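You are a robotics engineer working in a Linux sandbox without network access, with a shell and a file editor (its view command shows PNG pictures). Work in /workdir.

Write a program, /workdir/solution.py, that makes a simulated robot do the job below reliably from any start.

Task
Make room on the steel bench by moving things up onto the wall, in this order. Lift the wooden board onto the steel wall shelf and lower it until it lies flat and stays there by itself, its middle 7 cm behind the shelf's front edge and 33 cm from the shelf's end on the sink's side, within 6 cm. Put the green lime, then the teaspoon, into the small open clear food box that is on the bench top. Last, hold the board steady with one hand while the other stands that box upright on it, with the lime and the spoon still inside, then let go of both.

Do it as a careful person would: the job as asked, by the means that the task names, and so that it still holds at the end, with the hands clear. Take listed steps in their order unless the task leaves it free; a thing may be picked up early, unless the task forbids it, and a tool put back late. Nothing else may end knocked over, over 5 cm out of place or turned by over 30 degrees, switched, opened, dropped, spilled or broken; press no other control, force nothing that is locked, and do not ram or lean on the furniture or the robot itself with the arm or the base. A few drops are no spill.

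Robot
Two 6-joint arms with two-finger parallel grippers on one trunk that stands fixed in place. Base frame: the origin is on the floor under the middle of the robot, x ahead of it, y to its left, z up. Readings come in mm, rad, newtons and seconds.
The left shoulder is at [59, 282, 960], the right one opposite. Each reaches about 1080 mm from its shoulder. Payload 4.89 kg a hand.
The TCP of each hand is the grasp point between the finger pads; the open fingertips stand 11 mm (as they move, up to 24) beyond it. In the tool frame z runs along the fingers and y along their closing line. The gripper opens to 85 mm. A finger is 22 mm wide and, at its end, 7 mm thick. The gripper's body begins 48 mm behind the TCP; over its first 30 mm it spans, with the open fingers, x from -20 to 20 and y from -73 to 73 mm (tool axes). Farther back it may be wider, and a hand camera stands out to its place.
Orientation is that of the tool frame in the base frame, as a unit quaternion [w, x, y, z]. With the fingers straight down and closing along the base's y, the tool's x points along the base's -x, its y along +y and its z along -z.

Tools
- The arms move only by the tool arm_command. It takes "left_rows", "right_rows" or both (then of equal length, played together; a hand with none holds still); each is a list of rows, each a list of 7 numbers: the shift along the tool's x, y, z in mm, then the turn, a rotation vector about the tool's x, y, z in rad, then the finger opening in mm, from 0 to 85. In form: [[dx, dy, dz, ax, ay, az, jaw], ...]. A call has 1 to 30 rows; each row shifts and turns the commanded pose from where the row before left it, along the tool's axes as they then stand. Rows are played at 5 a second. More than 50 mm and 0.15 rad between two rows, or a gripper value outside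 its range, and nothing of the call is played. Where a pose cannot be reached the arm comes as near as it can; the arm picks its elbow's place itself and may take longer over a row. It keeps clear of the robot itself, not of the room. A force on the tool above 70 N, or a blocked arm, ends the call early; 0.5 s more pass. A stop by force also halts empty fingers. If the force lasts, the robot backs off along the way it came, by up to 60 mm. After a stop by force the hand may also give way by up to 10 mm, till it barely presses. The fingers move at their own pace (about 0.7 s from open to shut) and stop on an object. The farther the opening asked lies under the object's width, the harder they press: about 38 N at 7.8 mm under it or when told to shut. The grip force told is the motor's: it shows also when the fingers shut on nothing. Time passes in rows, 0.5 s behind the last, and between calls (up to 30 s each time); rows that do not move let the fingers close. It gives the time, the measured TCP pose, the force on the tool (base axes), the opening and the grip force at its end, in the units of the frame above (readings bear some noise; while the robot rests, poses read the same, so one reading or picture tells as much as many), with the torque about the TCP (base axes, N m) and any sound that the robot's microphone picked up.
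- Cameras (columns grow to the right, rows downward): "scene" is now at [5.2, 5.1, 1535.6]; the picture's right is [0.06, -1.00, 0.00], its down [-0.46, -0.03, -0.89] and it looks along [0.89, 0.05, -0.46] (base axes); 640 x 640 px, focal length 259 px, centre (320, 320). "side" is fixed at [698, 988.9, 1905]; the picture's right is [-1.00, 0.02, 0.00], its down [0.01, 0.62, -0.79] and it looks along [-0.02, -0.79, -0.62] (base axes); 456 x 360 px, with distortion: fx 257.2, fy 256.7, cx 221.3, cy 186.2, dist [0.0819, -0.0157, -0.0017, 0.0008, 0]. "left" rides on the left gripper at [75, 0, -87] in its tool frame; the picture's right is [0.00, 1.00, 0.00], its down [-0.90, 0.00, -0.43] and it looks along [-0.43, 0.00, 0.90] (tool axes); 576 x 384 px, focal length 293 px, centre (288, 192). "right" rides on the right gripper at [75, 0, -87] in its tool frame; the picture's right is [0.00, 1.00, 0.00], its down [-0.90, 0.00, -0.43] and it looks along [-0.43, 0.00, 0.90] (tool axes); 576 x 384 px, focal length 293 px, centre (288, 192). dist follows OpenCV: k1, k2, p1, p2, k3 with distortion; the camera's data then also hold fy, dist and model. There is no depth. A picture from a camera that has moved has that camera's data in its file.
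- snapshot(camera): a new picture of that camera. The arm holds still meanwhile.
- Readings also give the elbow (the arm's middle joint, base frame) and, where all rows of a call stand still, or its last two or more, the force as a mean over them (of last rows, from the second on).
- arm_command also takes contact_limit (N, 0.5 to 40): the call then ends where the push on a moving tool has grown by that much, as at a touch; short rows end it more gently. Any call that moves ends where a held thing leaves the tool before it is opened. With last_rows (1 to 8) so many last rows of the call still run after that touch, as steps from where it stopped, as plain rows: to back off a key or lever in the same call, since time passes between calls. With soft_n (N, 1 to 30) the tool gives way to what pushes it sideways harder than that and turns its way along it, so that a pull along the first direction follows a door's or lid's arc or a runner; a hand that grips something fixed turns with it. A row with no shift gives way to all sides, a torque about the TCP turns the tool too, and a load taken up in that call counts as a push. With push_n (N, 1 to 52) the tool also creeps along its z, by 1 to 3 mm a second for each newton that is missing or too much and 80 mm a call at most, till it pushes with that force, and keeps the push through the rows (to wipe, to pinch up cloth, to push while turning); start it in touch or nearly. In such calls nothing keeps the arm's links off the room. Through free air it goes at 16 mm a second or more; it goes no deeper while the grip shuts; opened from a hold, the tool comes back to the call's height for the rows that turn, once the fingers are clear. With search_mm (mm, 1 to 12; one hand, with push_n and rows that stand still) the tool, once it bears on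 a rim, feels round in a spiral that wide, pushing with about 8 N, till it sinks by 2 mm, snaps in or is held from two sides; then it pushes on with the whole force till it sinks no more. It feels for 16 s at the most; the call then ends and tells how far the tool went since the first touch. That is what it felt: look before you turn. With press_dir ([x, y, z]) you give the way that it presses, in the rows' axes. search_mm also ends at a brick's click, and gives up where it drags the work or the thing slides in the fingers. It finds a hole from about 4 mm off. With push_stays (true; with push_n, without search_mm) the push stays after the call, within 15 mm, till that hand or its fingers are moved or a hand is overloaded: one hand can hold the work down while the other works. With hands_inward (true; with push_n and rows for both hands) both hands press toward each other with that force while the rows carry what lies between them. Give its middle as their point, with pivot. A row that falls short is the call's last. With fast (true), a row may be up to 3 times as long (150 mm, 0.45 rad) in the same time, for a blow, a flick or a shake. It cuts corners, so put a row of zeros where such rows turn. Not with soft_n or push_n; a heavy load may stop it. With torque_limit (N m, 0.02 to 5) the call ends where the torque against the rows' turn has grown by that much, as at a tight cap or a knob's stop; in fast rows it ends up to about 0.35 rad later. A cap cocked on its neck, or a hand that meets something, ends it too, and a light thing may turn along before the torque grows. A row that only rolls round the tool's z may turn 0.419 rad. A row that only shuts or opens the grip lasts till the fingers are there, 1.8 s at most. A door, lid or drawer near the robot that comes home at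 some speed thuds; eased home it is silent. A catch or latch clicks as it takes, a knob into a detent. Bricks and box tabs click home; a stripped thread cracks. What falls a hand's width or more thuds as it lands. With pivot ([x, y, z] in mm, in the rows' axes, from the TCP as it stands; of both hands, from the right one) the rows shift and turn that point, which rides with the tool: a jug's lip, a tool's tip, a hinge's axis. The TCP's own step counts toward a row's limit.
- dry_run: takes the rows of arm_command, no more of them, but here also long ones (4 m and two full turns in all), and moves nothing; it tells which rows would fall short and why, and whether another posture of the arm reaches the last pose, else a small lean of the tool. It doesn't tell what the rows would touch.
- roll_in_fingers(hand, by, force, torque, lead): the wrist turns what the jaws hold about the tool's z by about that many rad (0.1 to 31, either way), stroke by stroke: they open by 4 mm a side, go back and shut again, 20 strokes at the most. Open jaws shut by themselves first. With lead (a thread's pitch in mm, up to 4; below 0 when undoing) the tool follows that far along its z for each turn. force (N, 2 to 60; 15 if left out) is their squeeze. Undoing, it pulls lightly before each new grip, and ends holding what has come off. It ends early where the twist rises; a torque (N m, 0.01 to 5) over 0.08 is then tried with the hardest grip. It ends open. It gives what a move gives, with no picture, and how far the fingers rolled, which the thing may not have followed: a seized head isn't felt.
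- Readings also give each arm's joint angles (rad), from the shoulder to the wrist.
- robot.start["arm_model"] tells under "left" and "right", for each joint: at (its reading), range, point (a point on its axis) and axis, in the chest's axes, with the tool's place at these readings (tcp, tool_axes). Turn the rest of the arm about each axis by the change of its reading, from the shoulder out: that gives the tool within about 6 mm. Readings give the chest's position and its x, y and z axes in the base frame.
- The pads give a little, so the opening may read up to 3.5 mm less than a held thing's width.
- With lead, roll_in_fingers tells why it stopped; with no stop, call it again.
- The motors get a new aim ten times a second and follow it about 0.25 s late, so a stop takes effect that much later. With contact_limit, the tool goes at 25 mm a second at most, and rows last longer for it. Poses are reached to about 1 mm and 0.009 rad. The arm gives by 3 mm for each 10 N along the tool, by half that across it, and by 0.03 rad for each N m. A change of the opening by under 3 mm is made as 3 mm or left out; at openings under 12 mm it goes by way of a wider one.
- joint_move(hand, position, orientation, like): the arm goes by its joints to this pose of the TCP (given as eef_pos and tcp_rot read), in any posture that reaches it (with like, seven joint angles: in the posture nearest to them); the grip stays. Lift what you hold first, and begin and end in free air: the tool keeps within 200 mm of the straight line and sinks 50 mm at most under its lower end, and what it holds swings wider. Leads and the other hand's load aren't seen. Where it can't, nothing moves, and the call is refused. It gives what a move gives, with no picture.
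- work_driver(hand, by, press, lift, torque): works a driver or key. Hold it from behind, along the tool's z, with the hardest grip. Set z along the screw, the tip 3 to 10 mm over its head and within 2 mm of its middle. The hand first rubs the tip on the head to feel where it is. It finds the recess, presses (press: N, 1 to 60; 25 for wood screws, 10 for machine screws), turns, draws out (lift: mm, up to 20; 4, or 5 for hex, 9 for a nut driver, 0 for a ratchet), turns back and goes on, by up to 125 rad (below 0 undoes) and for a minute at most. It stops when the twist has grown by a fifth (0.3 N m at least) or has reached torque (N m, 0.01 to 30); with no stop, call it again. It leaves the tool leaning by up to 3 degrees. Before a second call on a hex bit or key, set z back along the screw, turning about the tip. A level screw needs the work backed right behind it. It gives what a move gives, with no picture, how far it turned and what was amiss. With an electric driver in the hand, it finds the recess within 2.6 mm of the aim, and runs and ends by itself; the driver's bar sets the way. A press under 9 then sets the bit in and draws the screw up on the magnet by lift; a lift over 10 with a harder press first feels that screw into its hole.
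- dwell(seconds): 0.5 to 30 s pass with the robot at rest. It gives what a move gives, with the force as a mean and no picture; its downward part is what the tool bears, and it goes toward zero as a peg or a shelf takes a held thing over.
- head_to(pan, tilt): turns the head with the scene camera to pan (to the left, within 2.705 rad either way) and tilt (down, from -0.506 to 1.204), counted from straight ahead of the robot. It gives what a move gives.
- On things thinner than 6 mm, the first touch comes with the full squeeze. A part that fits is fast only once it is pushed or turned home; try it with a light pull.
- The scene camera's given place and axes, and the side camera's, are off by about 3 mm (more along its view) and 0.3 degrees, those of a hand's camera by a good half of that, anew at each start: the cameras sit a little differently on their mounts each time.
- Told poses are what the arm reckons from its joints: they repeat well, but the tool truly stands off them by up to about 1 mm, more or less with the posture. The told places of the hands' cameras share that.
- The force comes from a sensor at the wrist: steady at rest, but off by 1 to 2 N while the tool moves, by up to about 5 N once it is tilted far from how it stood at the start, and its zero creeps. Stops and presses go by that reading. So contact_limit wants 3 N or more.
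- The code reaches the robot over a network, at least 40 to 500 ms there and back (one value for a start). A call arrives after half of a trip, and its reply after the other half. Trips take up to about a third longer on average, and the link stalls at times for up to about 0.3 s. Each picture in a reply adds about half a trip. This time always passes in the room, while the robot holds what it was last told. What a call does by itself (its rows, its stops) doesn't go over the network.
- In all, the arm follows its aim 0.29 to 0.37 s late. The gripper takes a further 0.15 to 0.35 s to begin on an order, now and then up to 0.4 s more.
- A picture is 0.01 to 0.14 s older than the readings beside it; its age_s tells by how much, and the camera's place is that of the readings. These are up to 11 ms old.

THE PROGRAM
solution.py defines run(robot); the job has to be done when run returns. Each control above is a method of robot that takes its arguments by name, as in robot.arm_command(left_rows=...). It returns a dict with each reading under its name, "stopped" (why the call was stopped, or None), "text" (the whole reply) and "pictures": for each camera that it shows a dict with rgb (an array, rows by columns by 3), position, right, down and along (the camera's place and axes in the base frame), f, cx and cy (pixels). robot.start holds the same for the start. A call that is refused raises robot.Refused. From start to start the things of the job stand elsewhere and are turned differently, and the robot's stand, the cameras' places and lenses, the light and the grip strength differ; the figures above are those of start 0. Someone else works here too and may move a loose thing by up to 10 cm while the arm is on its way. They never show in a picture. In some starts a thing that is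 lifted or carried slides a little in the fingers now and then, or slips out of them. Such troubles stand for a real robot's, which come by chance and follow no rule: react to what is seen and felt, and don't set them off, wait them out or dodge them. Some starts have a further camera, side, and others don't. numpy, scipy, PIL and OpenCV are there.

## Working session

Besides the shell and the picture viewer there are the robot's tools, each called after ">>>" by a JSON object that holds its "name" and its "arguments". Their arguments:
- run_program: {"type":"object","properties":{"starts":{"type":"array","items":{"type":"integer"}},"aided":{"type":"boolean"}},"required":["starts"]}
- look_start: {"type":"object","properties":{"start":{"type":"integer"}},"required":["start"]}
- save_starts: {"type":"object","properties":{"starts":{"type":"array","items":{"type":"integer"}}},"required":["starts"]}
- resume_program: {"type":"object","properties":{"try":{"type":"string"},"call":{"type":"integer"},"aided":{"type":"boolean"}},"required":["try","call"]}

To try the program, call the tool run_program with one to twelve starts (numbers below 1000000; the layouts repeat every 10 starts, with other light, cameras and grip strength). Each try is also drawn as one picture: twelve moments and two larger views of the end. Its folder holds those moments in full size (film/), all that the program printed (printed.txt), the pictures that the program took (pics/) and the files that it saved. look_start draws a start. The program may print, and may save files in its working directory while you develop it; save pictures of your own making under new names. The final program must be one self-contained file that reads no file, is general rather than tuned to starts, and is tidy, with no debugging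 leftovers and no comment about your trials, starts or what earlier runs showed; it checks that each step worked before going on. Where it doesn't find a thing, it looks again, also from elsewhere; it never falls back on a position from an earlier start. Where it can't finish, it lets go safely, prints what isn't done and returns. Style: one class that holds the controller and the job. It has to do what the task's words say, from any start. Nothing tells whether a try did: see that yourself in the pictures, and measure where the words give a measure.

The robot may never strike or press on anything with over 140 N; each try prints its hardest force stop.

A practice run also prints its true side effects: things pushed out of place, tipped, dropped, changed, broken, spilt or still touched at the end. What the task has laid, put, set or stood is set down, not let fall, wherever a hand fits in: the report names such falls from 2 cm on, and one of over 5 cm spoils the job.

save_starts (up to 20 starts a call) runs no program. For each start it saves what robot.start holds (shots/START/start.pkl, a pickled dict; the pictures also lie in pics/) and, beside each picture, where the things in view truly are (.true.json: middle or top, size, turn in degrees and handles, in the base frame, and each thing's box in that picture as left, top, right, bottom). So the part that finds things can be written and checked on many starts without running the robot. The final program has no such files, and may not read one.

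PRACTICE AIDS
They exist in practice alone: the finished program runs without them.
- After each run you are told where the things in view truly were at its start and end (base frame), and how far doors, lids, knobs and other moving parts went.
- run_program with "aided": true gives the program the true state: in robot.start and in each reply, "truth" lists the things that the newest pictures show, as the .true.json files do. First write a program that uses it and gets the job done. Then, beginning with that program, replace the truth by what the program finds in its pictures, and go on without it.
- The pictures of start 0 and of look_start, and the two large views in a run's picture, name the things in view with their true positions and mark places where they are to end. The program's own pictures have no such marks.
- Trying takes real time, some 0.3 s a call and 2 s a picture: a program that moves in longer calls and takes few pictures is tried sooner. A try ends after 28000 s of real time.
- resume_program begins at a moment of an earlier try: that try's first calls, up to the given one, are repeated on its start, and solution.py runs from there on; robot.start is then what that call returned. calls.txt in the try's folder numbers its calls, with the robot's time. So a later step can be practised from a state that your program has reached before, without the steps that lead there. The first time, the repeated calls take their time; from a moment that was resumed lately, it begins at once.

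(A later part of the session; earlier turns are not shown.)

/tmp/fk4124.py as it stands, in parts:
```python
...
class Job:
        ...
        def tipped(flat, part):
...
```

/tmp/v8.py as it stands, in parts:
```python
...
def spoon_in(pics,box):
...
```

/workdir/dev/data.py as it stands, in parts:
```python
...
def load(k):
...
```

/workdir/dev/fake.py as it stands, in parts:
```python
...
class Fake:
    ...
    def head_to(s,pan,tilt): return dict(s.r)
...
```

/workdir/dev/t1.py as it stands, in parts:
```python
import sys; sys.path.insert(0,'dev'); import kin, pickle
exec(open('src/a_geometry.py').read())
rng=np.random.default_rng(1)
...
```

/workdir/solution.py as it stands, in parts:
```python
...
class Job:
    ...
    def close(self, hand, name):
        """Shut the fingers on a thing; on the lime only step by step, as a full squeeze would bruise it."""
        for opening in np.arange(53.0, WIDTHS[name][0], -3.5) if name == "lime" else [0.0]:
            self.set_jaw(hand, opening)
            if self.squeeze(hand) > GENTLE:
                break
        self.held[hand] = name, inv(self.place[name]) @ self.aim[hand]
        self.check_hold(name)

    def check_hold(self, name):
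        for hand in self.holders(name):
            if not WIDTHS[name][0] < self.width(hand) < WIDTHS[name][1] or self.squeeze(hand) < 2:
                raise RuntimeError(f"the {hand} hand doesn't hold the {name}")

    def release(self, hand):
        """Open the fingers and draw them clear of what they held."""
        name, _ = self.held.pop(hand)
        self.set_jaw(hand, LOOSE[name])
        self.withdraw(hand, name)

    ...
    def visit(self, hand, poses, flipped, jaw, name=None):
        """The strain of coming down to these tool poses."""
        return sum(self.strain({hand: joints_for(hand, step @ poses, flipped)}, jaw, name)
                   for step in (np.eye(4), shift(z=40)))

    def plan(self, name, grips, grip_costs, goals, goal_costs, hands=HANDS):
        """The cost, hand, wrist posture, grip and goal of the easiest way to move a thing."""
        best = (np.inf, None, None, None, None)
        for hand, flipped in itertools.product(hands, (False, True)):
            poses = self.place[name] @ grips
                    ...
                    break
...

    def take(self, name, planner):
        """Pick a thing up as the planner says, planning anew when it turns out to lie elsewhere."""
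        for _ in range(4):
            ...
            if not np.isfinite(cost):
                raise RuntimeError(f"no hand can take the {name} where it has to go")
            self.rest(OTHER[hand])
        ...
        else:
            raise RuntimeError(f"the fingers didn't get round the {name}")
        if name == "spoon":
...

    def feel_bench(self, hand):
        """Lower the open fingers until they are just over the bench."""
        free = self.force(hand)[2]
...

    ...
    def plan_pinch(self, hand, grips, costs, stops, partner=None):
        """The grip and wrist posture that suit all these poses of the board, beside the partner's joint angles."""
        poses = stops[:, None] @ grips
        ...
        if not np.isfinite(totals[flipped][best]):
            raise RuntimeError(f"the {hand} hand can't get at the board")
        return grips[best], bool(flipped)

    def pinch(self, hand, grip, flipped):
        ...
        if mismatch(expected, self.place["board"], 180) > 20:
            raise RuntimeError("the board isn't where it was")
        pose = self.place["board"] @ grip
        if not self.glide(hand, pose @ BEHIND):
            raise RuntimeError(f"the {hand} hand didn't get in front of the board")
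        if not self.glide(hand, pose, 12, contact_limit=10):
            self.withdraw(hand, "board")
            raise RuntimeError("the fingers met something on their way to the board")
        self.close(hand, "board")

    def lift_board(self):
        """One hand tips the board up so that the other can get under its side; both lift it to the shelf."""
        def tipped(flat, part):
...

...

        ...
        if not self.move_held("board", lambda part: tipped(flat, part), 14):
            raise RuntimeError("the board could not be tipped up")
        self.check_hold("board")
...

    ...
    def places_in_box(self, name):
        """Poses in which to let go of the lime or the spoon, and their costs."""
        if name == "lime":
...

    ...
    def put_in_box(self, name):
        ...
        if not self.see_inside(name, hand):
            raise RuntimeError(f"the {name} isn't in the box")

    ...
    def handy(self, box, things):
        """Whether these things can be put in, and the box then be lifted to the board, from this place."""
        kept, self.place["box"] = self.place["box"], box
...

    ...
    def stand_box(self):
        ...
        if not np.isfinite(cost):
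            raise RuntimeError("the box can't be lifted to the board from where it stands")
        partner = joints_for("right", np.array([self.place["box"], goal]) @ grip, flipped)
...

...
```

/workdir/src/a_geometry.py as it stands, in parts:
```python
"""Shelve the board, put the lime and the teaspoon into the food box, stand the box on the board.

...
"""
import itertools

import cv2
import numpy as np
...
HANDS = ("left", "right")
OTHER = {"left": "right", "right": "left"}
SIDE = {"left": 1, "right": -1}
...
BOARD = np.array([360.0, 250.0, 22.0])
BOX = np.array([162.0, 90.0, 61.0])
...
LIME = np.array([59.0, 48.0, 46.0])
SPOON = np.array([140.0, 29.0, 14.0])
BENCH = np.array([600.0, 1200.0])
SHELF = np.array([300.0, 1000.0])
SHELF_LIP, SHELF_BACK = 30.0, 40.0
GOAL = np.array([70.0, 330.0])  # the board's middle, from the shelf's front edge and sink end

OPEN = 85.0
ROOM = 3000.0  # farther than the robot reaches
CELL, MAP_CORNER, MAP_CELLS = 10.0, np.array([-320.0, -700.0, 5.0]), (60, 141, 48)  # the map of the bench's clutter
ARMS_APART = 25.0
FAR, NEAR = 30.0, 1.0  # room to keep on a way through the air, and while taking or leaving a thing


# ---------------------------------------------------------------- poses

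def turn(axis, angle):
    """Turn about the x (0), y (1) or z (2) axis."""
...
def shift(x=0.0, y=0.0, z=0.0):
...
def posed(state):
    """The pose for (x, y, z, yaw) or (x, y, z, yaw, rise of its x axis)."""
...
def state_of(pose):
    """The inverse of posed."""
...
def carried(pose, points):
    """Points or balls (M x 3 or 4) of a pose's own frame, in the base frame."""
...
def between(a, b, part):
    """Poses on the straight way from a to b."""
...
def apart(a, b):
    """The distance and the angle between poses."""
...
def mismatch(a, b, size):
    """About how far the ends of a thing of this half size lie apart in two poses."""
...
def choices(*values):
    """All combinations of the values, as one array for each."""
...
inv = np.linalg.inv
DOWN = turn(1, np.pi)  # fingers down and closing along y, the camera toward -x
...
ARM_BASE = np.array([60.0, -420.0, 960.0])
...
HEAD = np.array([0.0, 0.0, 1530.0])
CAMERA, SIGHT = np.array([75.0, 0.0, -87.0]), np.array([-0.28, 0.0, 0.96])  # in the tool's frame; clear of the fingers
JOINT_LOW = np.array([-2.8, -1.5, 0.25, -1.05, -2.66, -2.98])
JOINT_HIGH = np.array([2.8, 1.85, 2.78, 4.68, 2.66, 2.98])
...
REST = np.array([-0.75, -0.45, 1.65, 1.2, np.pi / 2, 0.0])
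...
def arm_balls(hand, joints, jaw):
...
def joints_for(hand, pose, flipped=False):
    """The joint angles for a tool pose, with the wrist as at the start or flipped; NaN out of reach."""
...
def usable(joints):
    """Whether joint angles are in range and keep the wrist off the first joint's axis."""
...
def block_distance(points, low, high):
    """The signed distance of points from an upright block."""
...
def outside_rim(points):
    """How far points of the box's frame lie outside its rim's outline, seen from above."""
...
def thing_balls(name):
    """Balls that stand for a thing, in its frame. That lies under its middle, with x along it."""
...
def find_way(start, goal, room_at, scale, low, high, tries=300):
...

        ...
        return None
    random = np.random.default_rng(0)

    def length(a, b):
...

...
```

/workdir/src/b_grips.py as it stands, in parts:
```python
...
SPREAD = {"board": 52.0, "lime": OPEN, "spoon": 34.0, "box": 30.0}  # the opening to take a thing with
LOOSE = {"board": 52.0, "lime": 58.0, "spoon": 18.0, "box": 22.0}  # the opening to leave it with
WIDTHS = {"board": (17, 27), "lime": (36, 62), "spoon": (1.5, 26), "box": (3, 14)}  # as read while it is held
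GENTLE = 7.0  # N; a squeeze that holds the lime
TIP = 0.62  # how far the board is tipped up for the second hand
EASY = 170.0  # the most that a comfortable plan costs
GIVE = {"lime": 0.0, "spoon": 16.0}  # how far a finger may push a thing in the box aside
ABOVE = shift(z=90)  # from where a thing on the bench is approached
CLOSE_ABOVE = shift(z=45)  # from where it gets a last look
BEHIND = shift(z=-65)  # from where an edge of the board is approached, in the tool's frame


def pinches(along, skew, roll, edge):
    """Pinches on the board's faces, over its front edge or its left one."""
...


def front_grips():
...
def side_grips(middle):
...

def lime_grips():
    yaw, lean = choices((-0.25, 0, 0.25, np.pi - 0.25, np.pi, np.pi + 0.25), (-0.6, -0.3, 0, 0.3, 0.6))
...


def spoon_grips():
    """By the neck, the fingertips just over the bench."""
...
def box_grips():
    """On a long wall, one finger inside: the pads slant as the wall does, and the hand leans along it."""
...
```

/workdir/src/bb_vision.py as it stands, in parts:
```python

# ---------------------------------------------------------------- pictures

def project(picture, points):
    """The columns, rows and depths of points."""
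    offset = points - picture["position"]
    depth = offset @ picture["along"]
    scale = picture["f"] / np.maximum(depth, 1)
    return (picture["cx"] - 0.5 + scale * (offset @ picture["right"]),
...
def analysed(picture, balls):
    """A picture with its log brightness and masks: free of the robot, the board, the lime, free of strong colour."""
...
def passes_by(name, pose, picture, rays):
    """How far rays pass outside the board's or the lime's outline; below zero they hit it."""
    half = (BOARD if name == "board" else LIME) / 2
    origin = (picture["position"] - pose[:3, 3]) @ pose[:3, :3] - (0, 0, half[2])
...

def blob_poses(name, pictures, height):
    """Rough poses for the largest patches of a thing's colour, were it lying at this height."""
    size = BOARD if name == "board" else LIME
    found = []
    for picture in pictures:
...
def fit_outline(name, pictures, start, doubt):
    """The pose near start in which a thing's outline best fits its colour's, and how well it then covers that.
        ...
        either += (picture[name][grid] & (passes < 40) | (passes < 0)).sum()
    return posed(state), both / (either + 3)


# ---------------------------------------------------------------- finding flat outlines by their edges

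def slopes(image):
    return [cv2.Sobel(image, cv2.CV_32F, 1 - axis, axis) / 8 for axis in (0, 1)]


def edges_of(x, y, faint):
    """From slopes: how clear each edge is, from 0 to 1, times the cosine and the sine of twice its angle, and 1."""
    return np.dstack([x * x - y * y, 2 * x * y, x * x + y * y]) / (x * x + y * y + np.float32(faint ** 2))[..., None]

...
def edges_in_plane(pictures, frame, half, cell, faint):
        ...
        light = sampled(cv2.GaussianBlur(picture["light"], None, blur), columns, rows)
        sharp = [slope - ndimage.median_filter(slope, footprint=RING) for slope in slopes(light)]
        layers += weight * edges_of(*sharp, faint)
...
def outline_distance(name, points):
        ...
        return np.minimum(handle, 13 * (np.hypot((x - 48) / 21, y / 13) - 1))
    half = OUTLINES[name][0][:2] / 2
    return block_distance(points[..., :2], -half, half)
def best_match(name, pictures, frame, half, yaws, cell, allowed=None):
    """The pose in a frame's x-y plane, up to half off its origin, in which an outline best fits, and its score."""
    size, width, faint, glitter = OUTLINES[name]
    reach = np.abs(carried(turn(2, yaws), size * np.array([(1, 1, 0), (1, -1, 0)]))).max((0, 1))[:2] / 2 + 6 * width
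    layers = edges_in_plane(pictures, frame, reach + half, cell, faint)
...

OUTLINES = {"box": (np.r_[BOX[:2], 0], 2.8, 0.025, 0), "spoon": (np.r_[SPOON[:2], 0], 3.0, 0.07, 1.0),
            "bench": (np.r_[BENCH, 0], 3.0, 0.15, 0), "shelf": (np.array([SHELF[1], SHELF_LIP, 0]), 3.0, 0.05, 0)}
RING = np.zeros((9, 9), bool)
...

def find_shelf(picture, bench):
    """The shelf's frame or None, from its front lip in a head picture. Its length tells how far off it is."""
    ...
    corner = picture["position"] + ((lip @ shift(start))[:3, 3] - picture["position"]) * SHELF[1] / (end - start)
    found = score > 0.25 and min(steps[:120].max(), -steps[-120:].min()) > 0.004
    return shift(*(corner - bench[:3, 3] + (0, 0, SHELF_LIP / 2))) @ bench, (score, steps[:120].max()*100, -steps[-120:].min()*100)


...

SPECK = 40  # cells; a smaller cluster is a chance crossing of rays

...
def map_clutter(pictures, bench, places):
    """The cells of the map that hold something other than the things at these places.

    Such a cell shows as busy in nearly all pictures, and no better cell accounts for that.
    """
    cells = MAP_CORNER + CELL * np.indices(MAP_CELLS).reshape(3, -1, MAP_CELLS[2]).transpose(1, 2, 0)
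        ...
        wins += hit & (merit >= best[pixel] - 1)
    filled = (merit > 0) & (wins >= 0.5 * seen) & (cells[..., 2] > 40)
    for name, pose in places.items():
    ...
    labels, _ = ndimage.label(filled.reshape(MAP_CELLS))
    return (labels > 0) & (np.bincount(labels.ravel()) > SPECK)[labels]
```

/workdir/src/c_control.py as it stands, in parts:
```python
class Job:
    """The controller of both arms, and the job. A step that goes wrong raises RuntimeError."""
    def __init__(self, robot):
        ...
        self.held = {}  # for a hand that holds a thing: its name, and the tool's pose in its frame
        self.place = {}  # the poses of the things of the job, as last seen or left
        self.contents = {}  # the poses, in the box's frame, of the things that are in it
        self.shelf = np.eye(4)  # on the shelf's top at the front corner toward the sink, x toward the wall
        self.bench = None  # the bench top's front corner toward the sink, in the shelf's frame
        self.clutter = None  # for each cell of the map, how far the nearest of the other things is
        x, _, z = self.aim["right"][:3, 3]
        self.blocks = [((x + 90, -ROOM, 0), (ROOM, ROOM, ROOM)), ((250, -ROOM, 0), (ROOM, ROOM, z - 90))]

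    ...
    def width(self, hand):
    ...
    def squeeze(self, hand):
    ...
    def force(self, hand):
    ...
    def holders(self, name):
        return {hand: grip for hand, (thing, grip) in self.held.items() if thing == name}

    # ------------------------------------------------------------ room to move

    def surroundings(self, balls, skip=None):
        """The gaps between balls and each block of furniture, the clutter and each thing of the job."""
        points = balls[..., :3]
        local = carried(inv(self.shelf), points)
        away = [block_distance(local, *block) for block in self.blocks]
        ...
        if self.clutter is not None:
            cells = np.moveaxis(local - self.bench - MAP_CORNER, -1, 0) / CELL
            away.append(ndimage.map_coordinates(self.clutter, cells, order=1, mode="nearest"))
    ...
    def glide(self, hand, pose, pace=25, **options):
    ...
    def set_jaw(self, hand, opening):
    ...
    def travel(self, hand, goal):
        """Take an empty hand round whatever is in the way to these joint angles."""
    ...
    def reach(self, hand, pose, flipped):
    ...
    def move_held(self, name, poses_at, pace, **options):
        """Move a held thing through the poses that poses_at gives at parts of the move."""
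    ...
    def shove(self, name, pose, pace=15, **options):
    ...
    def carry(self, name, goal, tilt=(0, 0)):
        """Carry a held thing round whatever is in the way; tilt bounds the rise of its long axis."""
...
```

```bash
cd /workdir && cp -r src /tmp/src_before_wiring && python - <<'E'
import re
def sub(path, old, new, count=1):
    s=open(path).read(); assert old in s,(path,old); open(path,'w').write(s.replace(old,new,count))
A='src/a_geometry.py'
sub(A,'''SPOON = np.array([140.0, 29.0, 14.0])
''','''SPOON = np.array([140.0, 29.0, 14.0])
SIZES = {"board": BOARD, "box": BOX, "lime": LIME, "spoon": SPOON}
''')
sub(A,'SHELF_LIP, SHELF_BACK = 30.0, 40.0','SHELF_LIP = 30.0')
sub(A,'''CELL, MAP_CORNER, MAP_CELLS = 10.0, np.array([-320.0, -700.0, 5.0]), (60, 141, 48)  # the map of the bench's clutter
''','')
sub(A,'''taking or leaving a thing

''','''taking or leaving a thing
RANDOM = np.random.default_rng(0)

''')
sub(A,'''CAMERA, SIGHT = np.array([75.0, 0.0, -87.0]), np.array([-0.28, 0.0, 0.96])  # in the tool's frame; clear of the fingers
''','''CAMERA = np.array([75.0, 0.0, -87.0])  # in the tool's frame
SIGHT = shift(*CAMERA) @ turn(1, -0.28)  # its z is a line of sight that passes clear of the fingers
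''')
sub(A,'    random = np.random.default_rng(0)\n','')
s=open(A).read(); s=re.sub(r'(?<![.\w])random\.','RANDOM.',s); open(A,'w').write(s)

V='src/bb_vision.py'
s=open(V).read()
a=s.index('OUTLINES = {'); b=s.index('def find_shelf'); s=s[:a]+s[b:]
s=s.replace('''by their edges

def slopes''','''by their edges

# For each outline: its size, the width and the least slope of its edges, and how much it glitters inside.
OUTLINES = {"box": (BOX[:2], 2.8, 0.025, 0), "spoon": (SPOON[:2], 3.0, 0.07, 1.0),
            "bench": (BENCH, 3.0, 0.15, 0), "shelf": (np.array([SHELF[1], SHELF_LIP]), 3.0, 0.05, 0)}
SPARSE = np.outer(*[np.arange(9) % 4 == 0] * 2)  # the neighbours that tell the slope of smooth shading


def slopes''').replace('footprint=RING','footprint=SPARSE').replace('half = OUTLINES[name][0][:2] / 2','half = OUTLINES[name][0] / 2')
s=s.replace('''np.abs(carried(turn(2, yaws), size * np.array([(1, 1, 0), (1, -1, 0)]))).max((0, 1))[:2] / 2 + 6 * width''','''(np.abs(turn(2, yaws)[:, :2, :2]) @ size).max(0) / 2 + 6 * width''')
s=s.replace('half = (BOARD if name == "board" else LIME) / 2','half = SIZES[name] / 2').replace('    size = BOARD if name == "board" else LIME\n','    size = SIZES[name]\n')
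s=s.replace('''    found = score > 0.25 and min(steps[:120].max(), -steps[-120:].min()) > 0.004
    return shift(*(corner - bench[:3, 3] + (0, 0, SHELF_LIP / 2))) @ bench, (score, steps[:120].max()*100, -steps[-120:].min()*100)
''','''    found = score > 0.2 and min(steps[:120].max(), -steps[-120:].min()) > 0.003
    return shift(*(corner - bench[:3, 3] + (0, 0, SHELF_LIP / 2))) @ bench if found else None
''')
s=s.replace('''    return posed(state), both / (either + 3)
''','''    return posed(state), both / (either + 3)


def best_fit(name, pictures, near, doubt):
    """The best fit of the board or the lime, from the pose near or from any patch of its colour; and its score."""
    starts = [near] + blob_poses(name, pictures, near[2, 3])
    return max((fit_outline(name, pictures, start, doubt) for start in starts), key=lambda fit: fit[1])
''')
s=s.replace('''def find_shelf(picture''','''def spoon_in(box, pictures):
    """The best match of the spoon as it may lie or lean in the box, and its score."""
    end, slope = choices((0, np.pi), (0.15, 0.35, 0.55))
    frames = box @ turn(2, end) @ shift(z=5 + 65 * np.sin(slope)) @ turn(1, slope)
    pose, score = max((best_match("spoon", pictures, frame, (20, 22), np.linspace(-0.4, 0.4, 9), 2.5)
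                       for frame in frames), key=lambda match: match[1])
    return pose @ shift(z=-SPOON[2] / 2), score


def find_shelf(picture''')
s=s.replace('''SPECK = 40''','''CELL, MAP_CORNER, MAP_CELLS = 10.0, np.array([-320.0, -700.0, 5.0]), (60, 141, 48)  # in the bench's frame
SPECK = 40''')
s=s.replace('''    """The cells of the map that hold something other than the things at these places.

    Such a cell shows as busy in nearly all pictures, and no better cell accounts for that.
''','''    """For each cell of the map, how far it is from anything that stands on the bench, but for these things.

    A cell is filled if it shows as busy in nearly all pictures and no better cell accounts for that.
    Clear parts don't show, so all that lies under a filled cell counts as filled.
''')
s=s.replace('& (cells[..., 2] > 40)','& (40 < cells[..., 2]) & (cells[..., 2] < 420)')
s=s.replace('''    return (labels > 0) & (np.bincount(labels.ravel()) > SPECK)[labels]
''','''    labels[(np.bincount(labels.ravel()) < SPECK)[labels]] = 0
    standing = (labels > 0) & np.isin(labels, labels[labels[..., :8].any(-1)])
    filled = np.logical_or.accumulate(standing[..., ::-1], -1)[..., ::-1]
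    return CELL * (ndimage.distance_transform_edt(~filled) - 0.8) if filled.any() else np.full(MAP_CELLS, ROOM)
''')
open(V,'w').write(s)

C='src/c_control.py'
sub(C,'''        self.place = {}  # the poses of the things of the job, as last seen or left
''','''        self.origin = {}  # for a thing that is held: the pose to put it back in after a mishap
        self.place = {}  # the poses of the things of the job, as last seen or left
''')
sub(C,'''        self.shelf = np.eye(4)  # on the shelf's top at the front corner toward the sink, x toward the wall
        self.bench = None  # the bench top's front corner toward the sink, in the shelf's frame
        self.clutter = None  # for each cell of the map, how far the nearest of the other things is
        x, _, z = self.aim["right"][:3, 3]
''','''        self.bench = np.eye(4)  # in the middle of the bench's top, x toward the wall
        self.shelf = None  # on the shelf's top at the front corner toward the sink, x toward the wall
        self.clutter = None  # for each cell of the map, how far the nearest of the other things is
        self.mishaps = 0
        x, _, z = self.aim["right"][:3, 3]  # till the furniture is found, the hands venture little beyond their start
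''')
sub(C,'local = carried(inv(self.shelf), points)','local = carried(inv(self.bench), points)')
sub(C,'local - self.bench - MAP_CORNER','local - MAP_CORNER')
sub(C,'''        return {hand: grip for hand, (thing, grip) in self.held.items() if thing == name}
''','''        return {hand: grip for hand, (thing, grip) in self.held.items() if thing == name}

    def on_shelf(self, name):
        return name in self.place and self.place[name][2, 3] > self.shelf[2, 3] - 40
''')
G='src/b_grips.py'
sub(G,'''EASY = 170.0''','''OVERHANG = 58.0  # how far the board must stand out over the bench's edge for a finger to get under it
EASY = 170.0''')
sub(G,'''def pinches(''','''def tipped(board, angle):
    """The board's pose with its front raised about its far edge."""
    return board @ shift(BOARD[0] / 2) @ turn(1, angle) @ shift(-BOARD[0] / 2)


def pinches(''')
sub(G,'''def lime_grips():''','''def hooks():
    """Open fingers just behind the board's far edge."""
    lean, roll = choices((0, 0.15, 0.3, 0.45), (0, np.pi))
    return shift(BOARD[0] / 2 + 28, 0, 27) @ turn(1, -lean) @ turn(2, roll) @ DOWN, 40 * lean


def lime_grips():''')
E
cat > src/d_look.py <<'E'

    # ------------------------------------------------------------ looking

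    def snap(self, camera):
        picture = self.robot.snapshot(camera=camera)["pictures"][camera]
        arms = [arm_balls(hand, self.joints(hand), np.clip(self.width(hand), 0, OPEN)) for hand in HANDS]
        return analysed(picture, np.vstack(arms))

    def head_view(self, place):
        x, y, z = place[:3, 3] - HEAD
        self.reading = self.robot.head_to(pan=np.arctan2(y, x), tilt=np.clip(np.arctan2(-z, np.hypot(x, y)), -0.4, 1.1))
        return [self.snap("scene")]

    def hand_view(self, place, distance, lean=0.38, yaw=0.0):
        """A list with a picture of a place, looking down toward yaw by about lean; empty if no hand gets there."""
        turned, leaning, farther, roll = choices(np.arange(-1.25, 1.3, 0.25), (-0.3, -0.15, 0, 0.15, 0.3, 0.5),
                                                 (0.8, 1, 1.2), np.pi * np.array([0, -0.5, 0.5, 1]))
        poses = shift(*place[:3, 3]) @ turn(2, yaw + turned) @ turn(1, -lean - leaning) @ DOWN \
            @ shift(z=-farther * distance) @ turn(2, roll) @ inv(SIGHT)
        costs = 80 * (lean * np.abs(turned) + np.abs(leaning) + np.abs(farther - 1)) + 30 * (roll != 0)
        totals = np.array([costs + self.strain({hand: joints_for(hand, poses)}, OPEN) + 500 * (hand in self.held)
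                           - 0.05 * SIDE[hand] * poses[:, 1, 3] for hand in HANDS])
        which, best = np.unravel_index(totals.argmin(), totals.shape)
        if totals[which, best] > 150:
            return []
        hand = HANDS[which]
        self.rest(OTHER[hand])
        self.set_jaw(hand, OPEN)
        try:
            self.travel(hand, joints_for(hand, poses[best]))
        except RuntimeError:
            return []
        return [self.snap(hand)]

    def close_views(self, place):
        """Two pictures of a place from above, or from as high as a hand gets on the shelf."""
        lean = 0.3 if place[2, 3] < self.shelf[2, 3] - 40 else 0.7
        aim, toward = shift(z=25) @ place, RANDOM.uniform(-0.3, 0.3)
        return [picture for yaw in (-0.5, 0.5) for picture in self.hand_view(aim, 270, lean, toward + yaw)]

    def sweep(self, x=-170):
        """Pictures from above, all along the bench at this depth from its middle."""
        return [picture for y in np.linspace(-500, 500, 5) for picture in self.hand_view(self.bench @ shift(x, y), 390)]

    def furnish(self):
        """Set the blocks that stand for the wall, the bench, and the shelf with its brackets and its load."""
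        corner, (depth, length) = carried(inv(self.bench), self.shelf[None, :3, 3])[0], SHELF
        self.blocks = [((BENCH[0] / 2 - 10, -ROOM, -ROOM), (ROOM, ROOM, ROOM)),
                       ((-BENCH[0] / 2, -ROOM, -ROOM), (ROOM, ROOM, 0)),
                       corner + ((-4, 0, -SHELF_LIP), (depth, length, 0)),
                       corner + ((0.4 * depth, 0, -0.6 * depth), (depth, length, 0)),
                       corner + ((20, GOAL[1] + 290, 0), (depth, length, 130))]

    def find_furniture(self):
        """Find the board, the bench under it and the shelf over that with the head; gives the picture."""
        for y, z in ((0, 1150), (-150, 1200), (150, 1200), (0, 1050)):
            pictures = self.head_view(shift(700, y, z))
            board, sure = best_fit("board", pictures, shift(700, 0, 900), 150)
            bench, clear = best_match("bench", pictures, shift(150) @ shift(*board[:3, 3]), (200, 450),
                                      np.linspace(-0.2, 0.2, 51), 4)
            shelf = find_shelf(pictures[0], bench) if sure > SURE["board"] and clear > SURE["bench"] else None
            if shelf is not None:
                self.place["board"], self.bench, self.shelf = board, bench, shelf
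                return pictures
        raise RuntimeError("the board, the bench or the shelf isn't to be seen")

    def survey(self):
        """Find the furniture, the things of the job and whatever else stands on the bench."""
        self.rest(*HANDS)
        head = self.find_furniture()
        self.furnish()
        self.blocks += [((-60, -ROOM, -ROOM), (ROOM, ROOM, self.shelf[2, 3] - self.bench[2, 3])),
                        ((40 - BENCH[0] / 2, -ROOM, -ROOM), (ROOM, ROOM, 120))]  # where unmapped things may stand
        pictures = self.sweep()
        for y, yaw in ((450, -1.0), (450, -0.5), (400, 0), (350, 0.6), (50, 0.3), (-50, -0.4), (-400, 0.3), (-500, -0.3)):
            pictures += self.hand_view(self.bench @ shift(50, y, 170), 450, 1.13, yaw)

        board, sure = best_fit("board", head + pictures, self.place["board"], 40)
        middle = carried(inv(self.bench), carried(self.shelf, [(0, SHELF[1] / 2, 0)]))[0, 1]
        guess = self.bench @ shift(0, middle, board[2, 3] - self.bench[2, 3])
        bench, clear = best_match("bench", pictures, guess, (30, 110), np.linspace(-0.024, 0.024, 13), 2.5)
        shelf = find_shelf(head[0], bench)
        if sure < SURE["board"] or clear < SURE["bench"] or shelf is None:
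            raise RuntimeError("the hands' pictures don't bear out what the head saw")
        self.place["board"], self.bench, self.shelf = board, bench, shelf
        self.place["board"] = self.aligned("board", board)
        for name in ("box", "lime", "spoon"):
            self.locate(name, head + pictures)
        self.clutter = map_clutter(head + pictures, self.bench, self.place)
        self.furnish()

    def aligned(self, name, pose):
        """Of a thing's two poses that look alike, the one that faces as it last did; the board faces the wall."""
        last = self.bench if name == "board" else self.place.get(name, pose)
        return pose @ turn(2, np.pi) if name != "spoon" and pose[:3, 0] @ last[:3, 0] < 0 else pose

    def vacant(self, name, points):
        """Whether the middle of the box or the spoon can be at these points of the bench."""
        free = np.ones(points.shape[:-1], bool)
        for other in {"board", "box"} & set(self.place) - {name}:
            local = carried(inv(self.place[other]), points)
            beside = block_distance(local[..., :2], -SIZES[other][:2] / 2, SIZES[other][:2] / 2) > 5
            free &= beside | (np.abs(local[..., 2] - BOX[2] / 2) > BOX[2] / 2 + 10)
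        return free

    def see(self, name, pictures, near=None):
        """Take a thing's place from the pictures, if they show it: level with and close to near, or on the bench."""
        if not pictures:
            return False
        around, half = (self.bench @ shift(-40), BENCH / 2 - (50, 10)) if near is None else (near, (120, 120))
        if name in OUTLINES:
            height = shift(z=BOX[2] if name == "box" else SPOON[2] / 2)
            yaws = np.radians(np.arange(0, 180 if name == "box" else 360, 4))
            pose, score = best_match(name, pictures, around @ height, half, yaws, 2.5, partial(self.vacant, name))
            pose = pose @ inv(height)
        else:
            pose, score = best_fit(name, pictures, around, 2)
        if score > SURE[name]:
            self.place[name] = self.aligned(name, pose)
        return score > SURE[name]

    def locate(self, name, pictures=()):
        """Find a thing: in these pictures, else from above its last place, else anywhere on the bench."""
        if self.see(name, pictures):
            return
        last = self.place.get(name)
        if last is not None and self.see(name, self.close_views(last), last):
            return
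        for x in (-170, 20, -230):
            if self.see(name, self.sweep(x) + self.head_view(self.bench)):
                return
        raise RuntimeError(f"the {name} isn't to be seen")

    def see_board(self, hand=None):
        """Look at the board from the head and, if given, from a hand as it stands; failing that, look all round."""
        last = self.place["board"]
        if self.see("board", self.head_view(last) + ([self.snap(hand)] if hand else []), last):
            return
        if hand or not (self.see("board", self.head_view(self.board_goal()), self.board_goal())
                        or self.see("board", self.head_view(self.bench) + self.sweep())):
            raise RuntimeError("the board isn't to be seen")

    def see_inside(self, names):
        """Look into the box: note which of these things are in it, and find the others on the bench."""
        missing = list(names)
        for _ in range(2):
            pictures = self.close_views(self.place["box"])
            if not self.see("box", pictures, self.place["box"]) and not self.on_shelf("box"):
                self.locate("box")
                continue
            box = self.place["box"]
            for name in missing[:]:
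                pose, score = spoon_in(box, pictures) if name == "spoon" else best_fit(name, pictures, shift(z=4) @ box, 2)
                if score > SURE[name + " inside"] and outside_rim((inv(box) @ pose)[:3, 3]) < -8:
                    self.contents[name] = inv(box) @ pose
                    self.place.pop(name, None)
                    missing.remove(name)
            if not missing:
                return
        for name in missing:
            self.contents.pop(name, None)
            self.locate(name)

    def take_stock(self):
        """Find all things of the job anew."""
        self.rest(*HANDS)
        self.see_board()
        self.see_inside(("lime", "spoon"))
E
python - <<'E'
def sub(path, old, new, count=1):
    s=open(path).read(); assert old in s,(path,old); open(path,'w').write(s.replace(old,new,count))
sub('/workdir/src/a_geometry.py','import itertools\n','import itertools\nfrom functools import partial\n')
sub('/workdir/src/bb_vision.py','''pictures

def project''','''pictures

SURE = {"board": 0.8, "lime": 0.6, "box": 0.19, "spoon": 0.45, "bench": 0.08,
        "lime inside": 0.5, "spoon inside": 0.3}  # the least scores that count as a find


def project''')
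E
cat > src/e_job.py <<'E'

    # ------------------------------------------------------------ taking and leaving

    def close(self, hand, name):
        """Shut the fingers on a thing; on the lime only step by step, as a full squeeze would bruise it."""
        for opening in np.arange(53.0, WIDTHS[name][0], -3.5) if name == "lime" else [0.0]:
            self.set_jaw(hand, opening)
            if self.squeeze(hand) > GENTLE:
                break
        self.origin.setdefault(name, self.place[name])
        self.held[hand] = name, inv(self.place[name]) @ self.aim[hand]
        self.check_hold(name)

    def holds(self, hand):
        least, most = WIDTHS[self.held[hand][0]]
        return least < self.width(hand) < most and self.squeeze(hand) > 2

    def check_hold(self, name):
        for hand in self.holders(name):
            if not self.holds(hand):
                raise RuntimeError(f"the {hand} hand doesn't hold the {name}")

    def release(self, hand):
        """Open the fingers and draw them clear of what they held."""
        name, _ = self.held.pop(hand)
        if not self.holders(name):
            del self.origin[name]
        self.set_jaw(hand, LOOSE[name])
        self.withdraw(hand, name)

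    def withdraw(self, hand, name):
        start = self.aim[hand]
        ways = np.array([start @ BEHIND] if name == "board" else
                        [ABOVE @ start, start @ BEHIND, shift(z=40) @ start @ BEHIND, shift(z=45) @ start])
        strain = self.strain({hand: joints_for(hand, ways, self.flipped(hand))}, self.jaw[hand], name)
        self.glide(hand, ways[np.argmin(strain + 10 * np.arange(len(ways)))], 20)

    def rest(self, *hands):
        for hand in hands:
            if hand not in self.held:
                self.travel(hand, REST)

    def visit(self, hand, poses, flipped, jaw, name=None):
        """The strain of coming down to these tool poses."""
        return sum(self.strain({hand: joints_for(hand, step @ poses, flipped)}, jaw, name)
                   for step in (np.eye(4), shift(z=40)))

    def varied(self, costs):
        """Costs that are the more left to chance the more has gone wrong, so that a failed plan isn't repeated."""
        return costs + RANDOM.uniform(0, min(12 * self.mishaps, 50), len(costs))

    def plan(self, name, grips, grip_costs, goals, goal_costs, hands=HANDS):
        """The cost, hand, wrist posture, grip and goal of the easiest way to move a thing."""
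        best = (np.inf, None, None, None, None)
        for hand, flipped in itertools.product(hands, (False, True)):
            poses = self.place[name] @ grips
            taking = self.varied(grip_costs) + 25 * flipped + self.visit(hand, poses, flipped, SPREAD[name])
            taking += self.strain({hand: joints_for(hand, ABOVE @ poses, flipped)}, SPREAD[name])
            start, end = joints_for(hand, poses, flipped), joints_for(hand, goals[:, None] @ grips, flipped)
            turning = 4 * (end[..., 5] - start[:, 5]) ** 2
            least = taking + goal_costs[:, None] + np.where(usable(end), np.nan_to_num(turning), np.inf)
            for batch in np.array_split(np.argsort(least, None), 1 + least.size // 400):
                goal, grip = np.unravel_index(batch, least.shape)
                if not least[goal[0], grip[0]] < 0.8 * best[0]:
                    break
                total = least[goal, grip] + self.visit(hand, goals[goal] @ grips[grip], flipped, LOOSE[name], name)
                k = total.argmin()
                if total[k] < best[0]:
                    best = total[k], hand, flipped, grips[grip[k]], goals[goal[k]]
        return best

    def unmoved(self, name, last):
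        return mismatch(last, self.place[name], SIZES[name][0] / 3) < 14

    def still_there(self, name, hand):
        """Whether a last look, from a hand close by and from the head, finds a thing at its place."""
        last, pictures = self.place[name], []
        for look in (lambda: [self.snap(hand)], lambda: self.head_view(last)):
            pictures += look()
            found = self.see(name, pictures, last) and self.unmoved(name, last)
            self.place[name] = between(last, self.place[name], 0.5)[0] if found else last
            if found:
                return True
        return False

    def take(self, name, planner):
        """Pick a thing up as the planner says, planning anew when it turns out to lie elsewhere."""
        confirmed = False
        for _ in range(4):
            cost, hand, flipped, grip, goal = planner()
            if not np.isfinite(cost):
                raise RuntimeError(f"no hand can take the {name} where it has to go")
            self.rest(OTHER[hand])
            self.set_jaw(hand, SPREAD[name])
            expected = self.place[name]
            self.reach(hand, ABOVE @ expected @ grip, flipped)
            if self.glide(hand, CLOSE_ABOVE @ expected @ grip, 12, contact_limit=8) \
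                    and (self.still_there(name, hand) or confirmed):
                pose = self.place[name] @ grip
                self.glide(hand, CLOSE_ABOVE @ pose)
                if self.glide(hand, shift(z=6 * (name == "spoon")) @ pose, 10, contact_limit=6):
                    break
            self.glide(hand, ABOVE @ expected @ grip)
            self.locate(name)
            confirmed = self.unmoved(name, expected)
        else:
            raise RuntimeError(f"the fingers didn't get round the {name}")
        if name == "spoon":
            self.feel_bench(hand)
        self.close(hand, name)
        self.shove(name, shift(z=25) @ self.place[name], 8)
        self.check_hold(name)
        return hand, goal

    def feel_bench(self, hand):
        """Lower the open fingers until they are just over the bench."""
        free = self.force(hand)[2]
        self.glide(hand, shift(z=-14) @ self.aim[hand], 1.2, contact_limit=3)
        pressed = max(self.force(hand)[2] - free, 0)
        self.glide(hand, shift(z=1.5 + 0.1 * pressed) @ self.aim[hand])

    def carry_over(self, name, goal, height):
        self.carry(name, shift(z=height) @ goal, sorted((state_of(self.place[name])[4], state_of(goal)[4])))
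        self.check_hold(name)

    def lower(self, name, goal, reserve):
        """Lower a held thing to its goal, and by the reserve farther, until it bears."""
        if self.shove(name, shift(z=8) @ goal, 8, contact_limit=6):
            self.shove(name, shift(z=-reserve) @ goal, 2, contact_limit=3)
        if self.place[name][2, 3] > goal[2, 3] + 16:
            raise RuntimeError(f"the {name} met something on its way down")
        self.place[name] = goal

    def set_down(self, name, goal):
        """Carry a held thing to its goal on the bench or the board, and lower it until it bears."""
        self.carry_over(name, goal, 25)
        self.lower(name, goal, 12 if name == "box" else 2)

    def let_go(self):
        """After a mishap: put what is still held back where it came from, and free the hands."""
        for name in sorted(self.origin, key=lambda name: name == "board"):
            origin = self.origin[name]
            try:
                if any(map(self.holds, self.holders(name))) and mismatch(origin, self.place[name], 100) > 5:
                    self.lay_board_back(origin) if name == "board" else self.set_down(name, origin)
            except RuntimeError:
                self.shove(name, shift(z=origin[2, 3] - self.place[name][2, 3]) @ self.place[name], 8, contact_limit=6)
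            for hand in self.holders(name):
                self.release(hand)
            self.place[name] = origin

    # ------------------------------------------------------------ the board

    def board_goal(self):
        return self.shelf @ shift(*GOAL)

    def board_within(self, distance):
        return self.shelf is not None and apart(self.place["board"], self.board_goal())[0] < distance

    def plan_pinch(self, hand, grips, costs, stops, partner=None):
        """The grip and wrist posture that suit all these poses of the board, beside the partner's joint angles."""
        poses = stops[:, None] @ grips
        poses = np.concatenate([poses, poses[[0, -1]] @ BEHIND])
        totals = []
        for flipped in (False, True):
            joints = {hand: joints_for(hand, poses, flipped)}
            if partner is not None:
                joints[OTHER[hand]] = np.broadcast_to(partner[[*range(len(stops)), 0, -1], None], joints[hand].shape)
            totals.append(self.varied(costs) + 25 * flipped + self.strain(joints, SPREAD["board"], "board").sum(0))
        flipped, best = np.unravel_index(np.argmin(totals), (2, len(grips)))
        if not np.isfinite(totals[flipped][best]):
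            raise RuntimeError(f"the {hand} hand can't get at the board")
        return grips[best], bool(flipped)

    def pinch(self, hand, grip, flipped):
        """Take the board by an edge; unless the other hand has it, after a last look from close by."""
        self.set_jaw(hand, SPREAD["board"])
        expected = self.place["board"]
        self.reach(hand, expected @ grip @ BEHIND, flipped)
        if not self.holders("board"):
            self.see_board(hand)
            if mismatch(expected, self.place["board"], 180) > 25:
                raise RuntimeError("the board isn't where it was")
        pose = self.place["board"] @ grip
        if not self.glide(hand, pose @ BEHIND):
            raise RuntimeError(f"the {hand} hand didn't get in front of the board")
        if not self.glide(hand, pose, 12, contact_limit=10):
            self.withdraw(hand, "board")
            raise RuntimeError("the fingers met something on their way to the board")
        self.close(hand, "board")

    def draw_board_out(self):
        """If the board stands out too little over the bench's edge, hook the fingers behind it and draw it out."""
        for _ in range(3):
            x, y, _, yaw, _ = state_of(inv(self.bench) @ self.place["board"])
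            lacking = OVERHANG + 70 * abs(yaw) - (BOARD[0] / 2 - BENCH[0] / 2 - x)
            if lacking < 0:
                return
            goal = self.bench @ shift(x - lacking - 12, y) @ turn(2, yaw / 2)
            cost, hand, flipped, hook, _ = self.plan("board", *hooks(), goal[None], np.zeros(1))
            if not np.isfinite(cost):
                raise RuntimeError("no hand gets behind the board")
            self.rest(OTHER[hand])
            self.set_jaw(hand, SPREAD["board"])
            self.reach(hand, ABOVE @ self.place["board"] @ hook, flipped)
            if self.glide(hand, self.place["board"] @ hook, 10, contact_limit=6):
                self.glide(hand, goal @ shift(-14) @ hook, 8, contact_limit=20)
            self.glide(hand, goal @ shift(6, 0, 90) @ hook)
            self.locate("board")

    def lift_board(self):
        """One hand tips the board up so that the other can get under its side; both lift it to the shelf."""
        goal = self.board_goal()
        before = goal @ shift(-GOAL[0] - BOARD[0] / 2 - 35, 0, 35)
        resting = goal @ shift(-GOAL[0] - 55)
        stops = np.array([self.place["board"], tipped(self.place["board"], TIP), before, resting, goal])
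        front, front_flipped = self.plan_pinch("right", *front_grips(), stops)
        partner = joints_for("right", stops[1:4] @ front, front_flipped)
        side, side_flipped = self.plan_pinch("left", *side_grips(25), stops[1:4], partner)

        self.pinch("right", front, front_flipped)
        flat = self.place["board"]
        if not self.move_held("board", lambda part: tipped(flat, TIP * part), 14):
            raise RuntimeError("the board could not be tipped up")
        self.check_hold("board")
        self.pinch("left", side, side_flipped)
        self.shove("board", CLEAR @ self.place["board"], 10)
        self.check_hold("board")
        self.carry("board", before, (-TIP, 0.3))
        self.check_hold("board")
        if not self.shove("board", shift(z=30) @ resting, 20):
            raise RuntimeError("the board didn't get over the shelf")
        self.shove("board", shift(z=-18) @ resting, 2, contact_limit=4)
        self.check_hold("board")
        self.release("left")
        self.slide_board()

    def slide_board(self):
        """With the board's far end on the shelf, slide it to its goal and lower its front edge until it lies flat."""
        goal = self.board_goal()
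        for _ in range(3):
            if self.shove("board", tipped(goal, 12 / BOARD[0]), 15):
                break
        if not self.shove("board", tipped(goal, -14 / BOARD[0]), 2, contact_limit=4):
            self.shelf[2, 3] = (self.place["board"] @ shift(-BOARD[0] / 2))[2, 3]
        self.place["board"] = self.board_goal()
        self.release("right")

    def lay_board_back(self, flat):
        """Undo the lifting and the tipping of the board."""
        angle = np.clip(-state_of(self.place["board"])[4], 0, TIP)
        if mismatch(self.place["board"], tipped(flat, angle), 180) > 15:
            angle = TIP
            self.carry("board", CLEAR @ tipped(flat, TIP), (-TIP, 0.3))
        self.shove("board", tipped(flat, angle), 6)
        if len(self.holders("board")) == 2:
            self.release("left")
        self.move_held("board", lambda part: tipped(flat, angle * (1 - part)), 14)

    def shelve_board(self):
        if not self.on_shelf("board"):
            self.draw_board_out()
            self.rest(*HANDS)
            self.lift_board()
        for _ in range(3):
            self.rest(*HANDS)
            self.see_board()
            if self.board_within(35) or not self.on_shelf("board"):
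                return
            stops = np.array([self.place["board"], self.board_goal()])
            self.pinch("right", *self.plan_pinch("right", *front_grips(), stops))
            self.slide_board()
        raise RuntimeError("the board doesn't come to its place")

    # ------------------------------------------------------------ the lime, the spoon and the box

    def places_in_box(self, name):
        """Poses in which to let go of the lime or the spoon, and their costs."""
        if name == "lime":
            along, yaw, lift = choices((-24, -12, 12, 24), np.pi / 2 * np.array([-1.15, -1, -0.85, 0.85, 1, 1.15]),
                                       (0, 8))
            poses = shift(along, 0, 3 + lift) @ turn(2, yaw)
            away = np.sign(self.place["box"][:2, 0] @ (self.place["box"][:2, 3] - ARM_BASE[:2]))
            return self.place["box"] @ poses, 2 * (24 - away * along) + 2 * lift
        end, yaw, slope, along, across, height = choices(
            (0, np.pi), (-0.2, 0, 0.2), (0.25, 0.4, 0.55, 0.7), (45, 60), (-10, 0, 10), (4, 10, 16))
        poses = self.place["box"] @ turn(2, end) @ shift(along, across, height) @ turn(2, yaw) @ turn(1, slope) \
            @ shift(-SPOON[0] / 2, 0, -5)
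        gaps = np.stack(self.surroundings(carried(poses, thing_balls("spoon")), "spoon"), -1)
        costs = 2 * (poses[:, 2, 3] - self.place["box"][2, 3]) + 4 * np.clip(6 - gaps[:, len(self.blocks):], 0, 6).sum(-1)
        costs[gaps.min(-1) < -1] = np.inf
        few = np.argsort(costs)[:80]
        return poses[few], costs[few]

    def plan_put(self, name):
        return self.plan(name, *(lime_grips() if name == "lime" else spoon_grips()), *self.places_in_box(name))

    def put_in_box(self, name):
        self.ready_box([thing for thing in ("lime", "spoon") if thing not in self.contents])
        hand, goal = self.take(name, lambda: self.plan_put(name))
        self.carry_over(name, goal, BOX[2])
        box = self.place["box"]
        if not self.still_there("box", hand):
            raise RuntimeError("the box isn't where it was")
        goal = self.place["box"] @ inv(box) @ goal
        self.shove(name, shift(z=BOX[2]) @ goal)
        self.lower(name, goal, 0)
        self.release(hand)
        self.see_inside([*self.contents, name])
        if name not in self.contents:
            raise RuntimeError(f"the {name} isn't in the box")

    def plan_stand(self):
        x, y, yaw = choices((-85, -60, -35), (-40, -15), np.arange(-np.pi, np.pi, np.pi / 8))
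        goals = self.place["board"] @ shift(x, y, BOARD[2]) @ turn(2, yaw)
        costs = 0.4 * np.abs(x + 35) + 0.2 * np.abs(y) + 10 * np.abs(np.sin(yaw))
        return self.plan("box", *box_grips(), goals, costs, ["right"])

    def handy(self, box, things):
        """Whether these things can be put in, and the box then be lifted to the board, from this place."""
        kept, self.place["box"] = self.place["box"], box
        limit = 2 * EASY if self.contents else EASY
        easy = abs(box[1, 3]) < 130 + 100 * bool(self.contents) and self.plan_stand()[0] < limit \
            and all(self.plan_put(name)[0] < 2 * limit for name in things)
        self.place["box"] = kept
        return easy

    def ready_box(self, things):
        """Unless the box is handy for these things, stand it on a free part of the bench between the arms."""
        if self.on_shelf("box") or self.handy(self.place["box"], things):
            return
        x, y, yaw = choices(np.arange(-170, 40, 40), np.arange(-120, 121, 40), np.arange(-np.pi / 2, 1.5, np.pi / 6))
        spots = self.bench @ shift(x, y - self.bench[1, 3]) @ turn(2, yaw)
        gaps = np.stack(self.surroundings(carried(spots, thing_balls("box")), "box")[len(self.blocks):], -1)
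        costs = 2 * np.clip(90 - gaps.min(-1), 0, None) + np.hypot(spots[:, 0, 3] - 520, spots[:, 1, 3]) / 2 \
            + 30 * np.abs(yaw - 0.5)
        spot = next((spots[k] for k in np.argsort(costs)[:12] if self.handy(spots[k], things)), spots[costs.argmin()])
        if apart(spot, self.place["box"])[0] < 15 and self.contents:
            return
        goals = np.array([spot, spot @ turn(2, np.pi)])
        hand, goal = self.take("box", lambda: self.plan("box", *box_grips(), goals, np.zeros(2)))
        self.set_down("box", goal)
        self.release(hand)
        self.see_inside(self.contents)

    def stand_box(self):
        self.ready_box([])
        cost, _, flipped, grip, goal = self.plan_stand()
        if not np.isfinite(cost):
            raise RuntimeError("the box can't be lifted to the board from where it stands")
        partner = joints_for("right", np.array([self.place["box"], goal]) @ grip, flipped)
        self.rest("right")
        self.pinch("left", *self.plan_pinch("left", *side_grips(-130), np.array([self.place["board"]] * 2), partner))
        _, goal = self.take("box", self.plan_stand)
        self.set_down("box", goal)
        self.check_hold("board")
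        self.release("right")
        self.release("left")
        self.take_stock()

    # ------------------------------------------------------------ the job

    def steps_left(self):
        """The steps that aren't known to be done, in their order: what each is to do, and how."""
        steps = (("look the bench over", self.survey, self.clutter is not None),
                 ("lay the board in its place on the shelf", self.shelve_board, self.board_within(52)),
                 ("put the lime into the box", partial(self.put_in_box, "lime"), "lime" in self.contents),
                 ("put the teaspoon into the box", partial(self.put_in_box, "spoon"), "spoon" in self.contents),
                 ("stand the box on the board", self.stand_box, self.on_shelf("box")))
        return [(words, step) for words, step, done in steps if not done]

    def run(self):
        in_doubt = False
        for _ in range(ROUNDS):
            try:
                if in_doubt:
                    self.let_go()
                    if self.clutter is not None:
                        self.take_stock()
                    in_doubt = False
                if not self.steps_left():
                    break
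                self.steps_left()[0][1]()
            except (RuntimeError, self.robot.Refused) as mishap:
                print(f"Mishap: {mishap}.")
                self.mishaps, in_doubt = self.mishaps + 1, True
        try:
            self.let_go()
            self.rest(*HANDS)
        except (RuntimeError, self.robot.Refused) as mishap:
            print(f"The arms are not back at rest: {mishap}.")
        left = [words for words, _ in self.steps_left()]
        print("Not done: " + "; ".join(left) + "." if left else "Not confirmed." if in_doubt else "Done.")


def run(robot):
    Job(robot).run()
E
python - <<'E'
def sub(path, old, new, count=1):
    s=open(path).read(); assert old in s,(path,old); open(path,'w').write(s.replace(old,new,count))
sub('/workdir/src/b_grips.py','''BEHIND = ''','''CLEAR = shift(-15, 0, 35)  # how the tipped board comes off the bench
BEHIND = ''')
sub('/workdir/src/a_geometry.py','OPEN = 85.0\n','ROUNDS = 16  # steps in all, failed ones included\nOPEN = 85.0\n')
E
```

```text
(no output)
```

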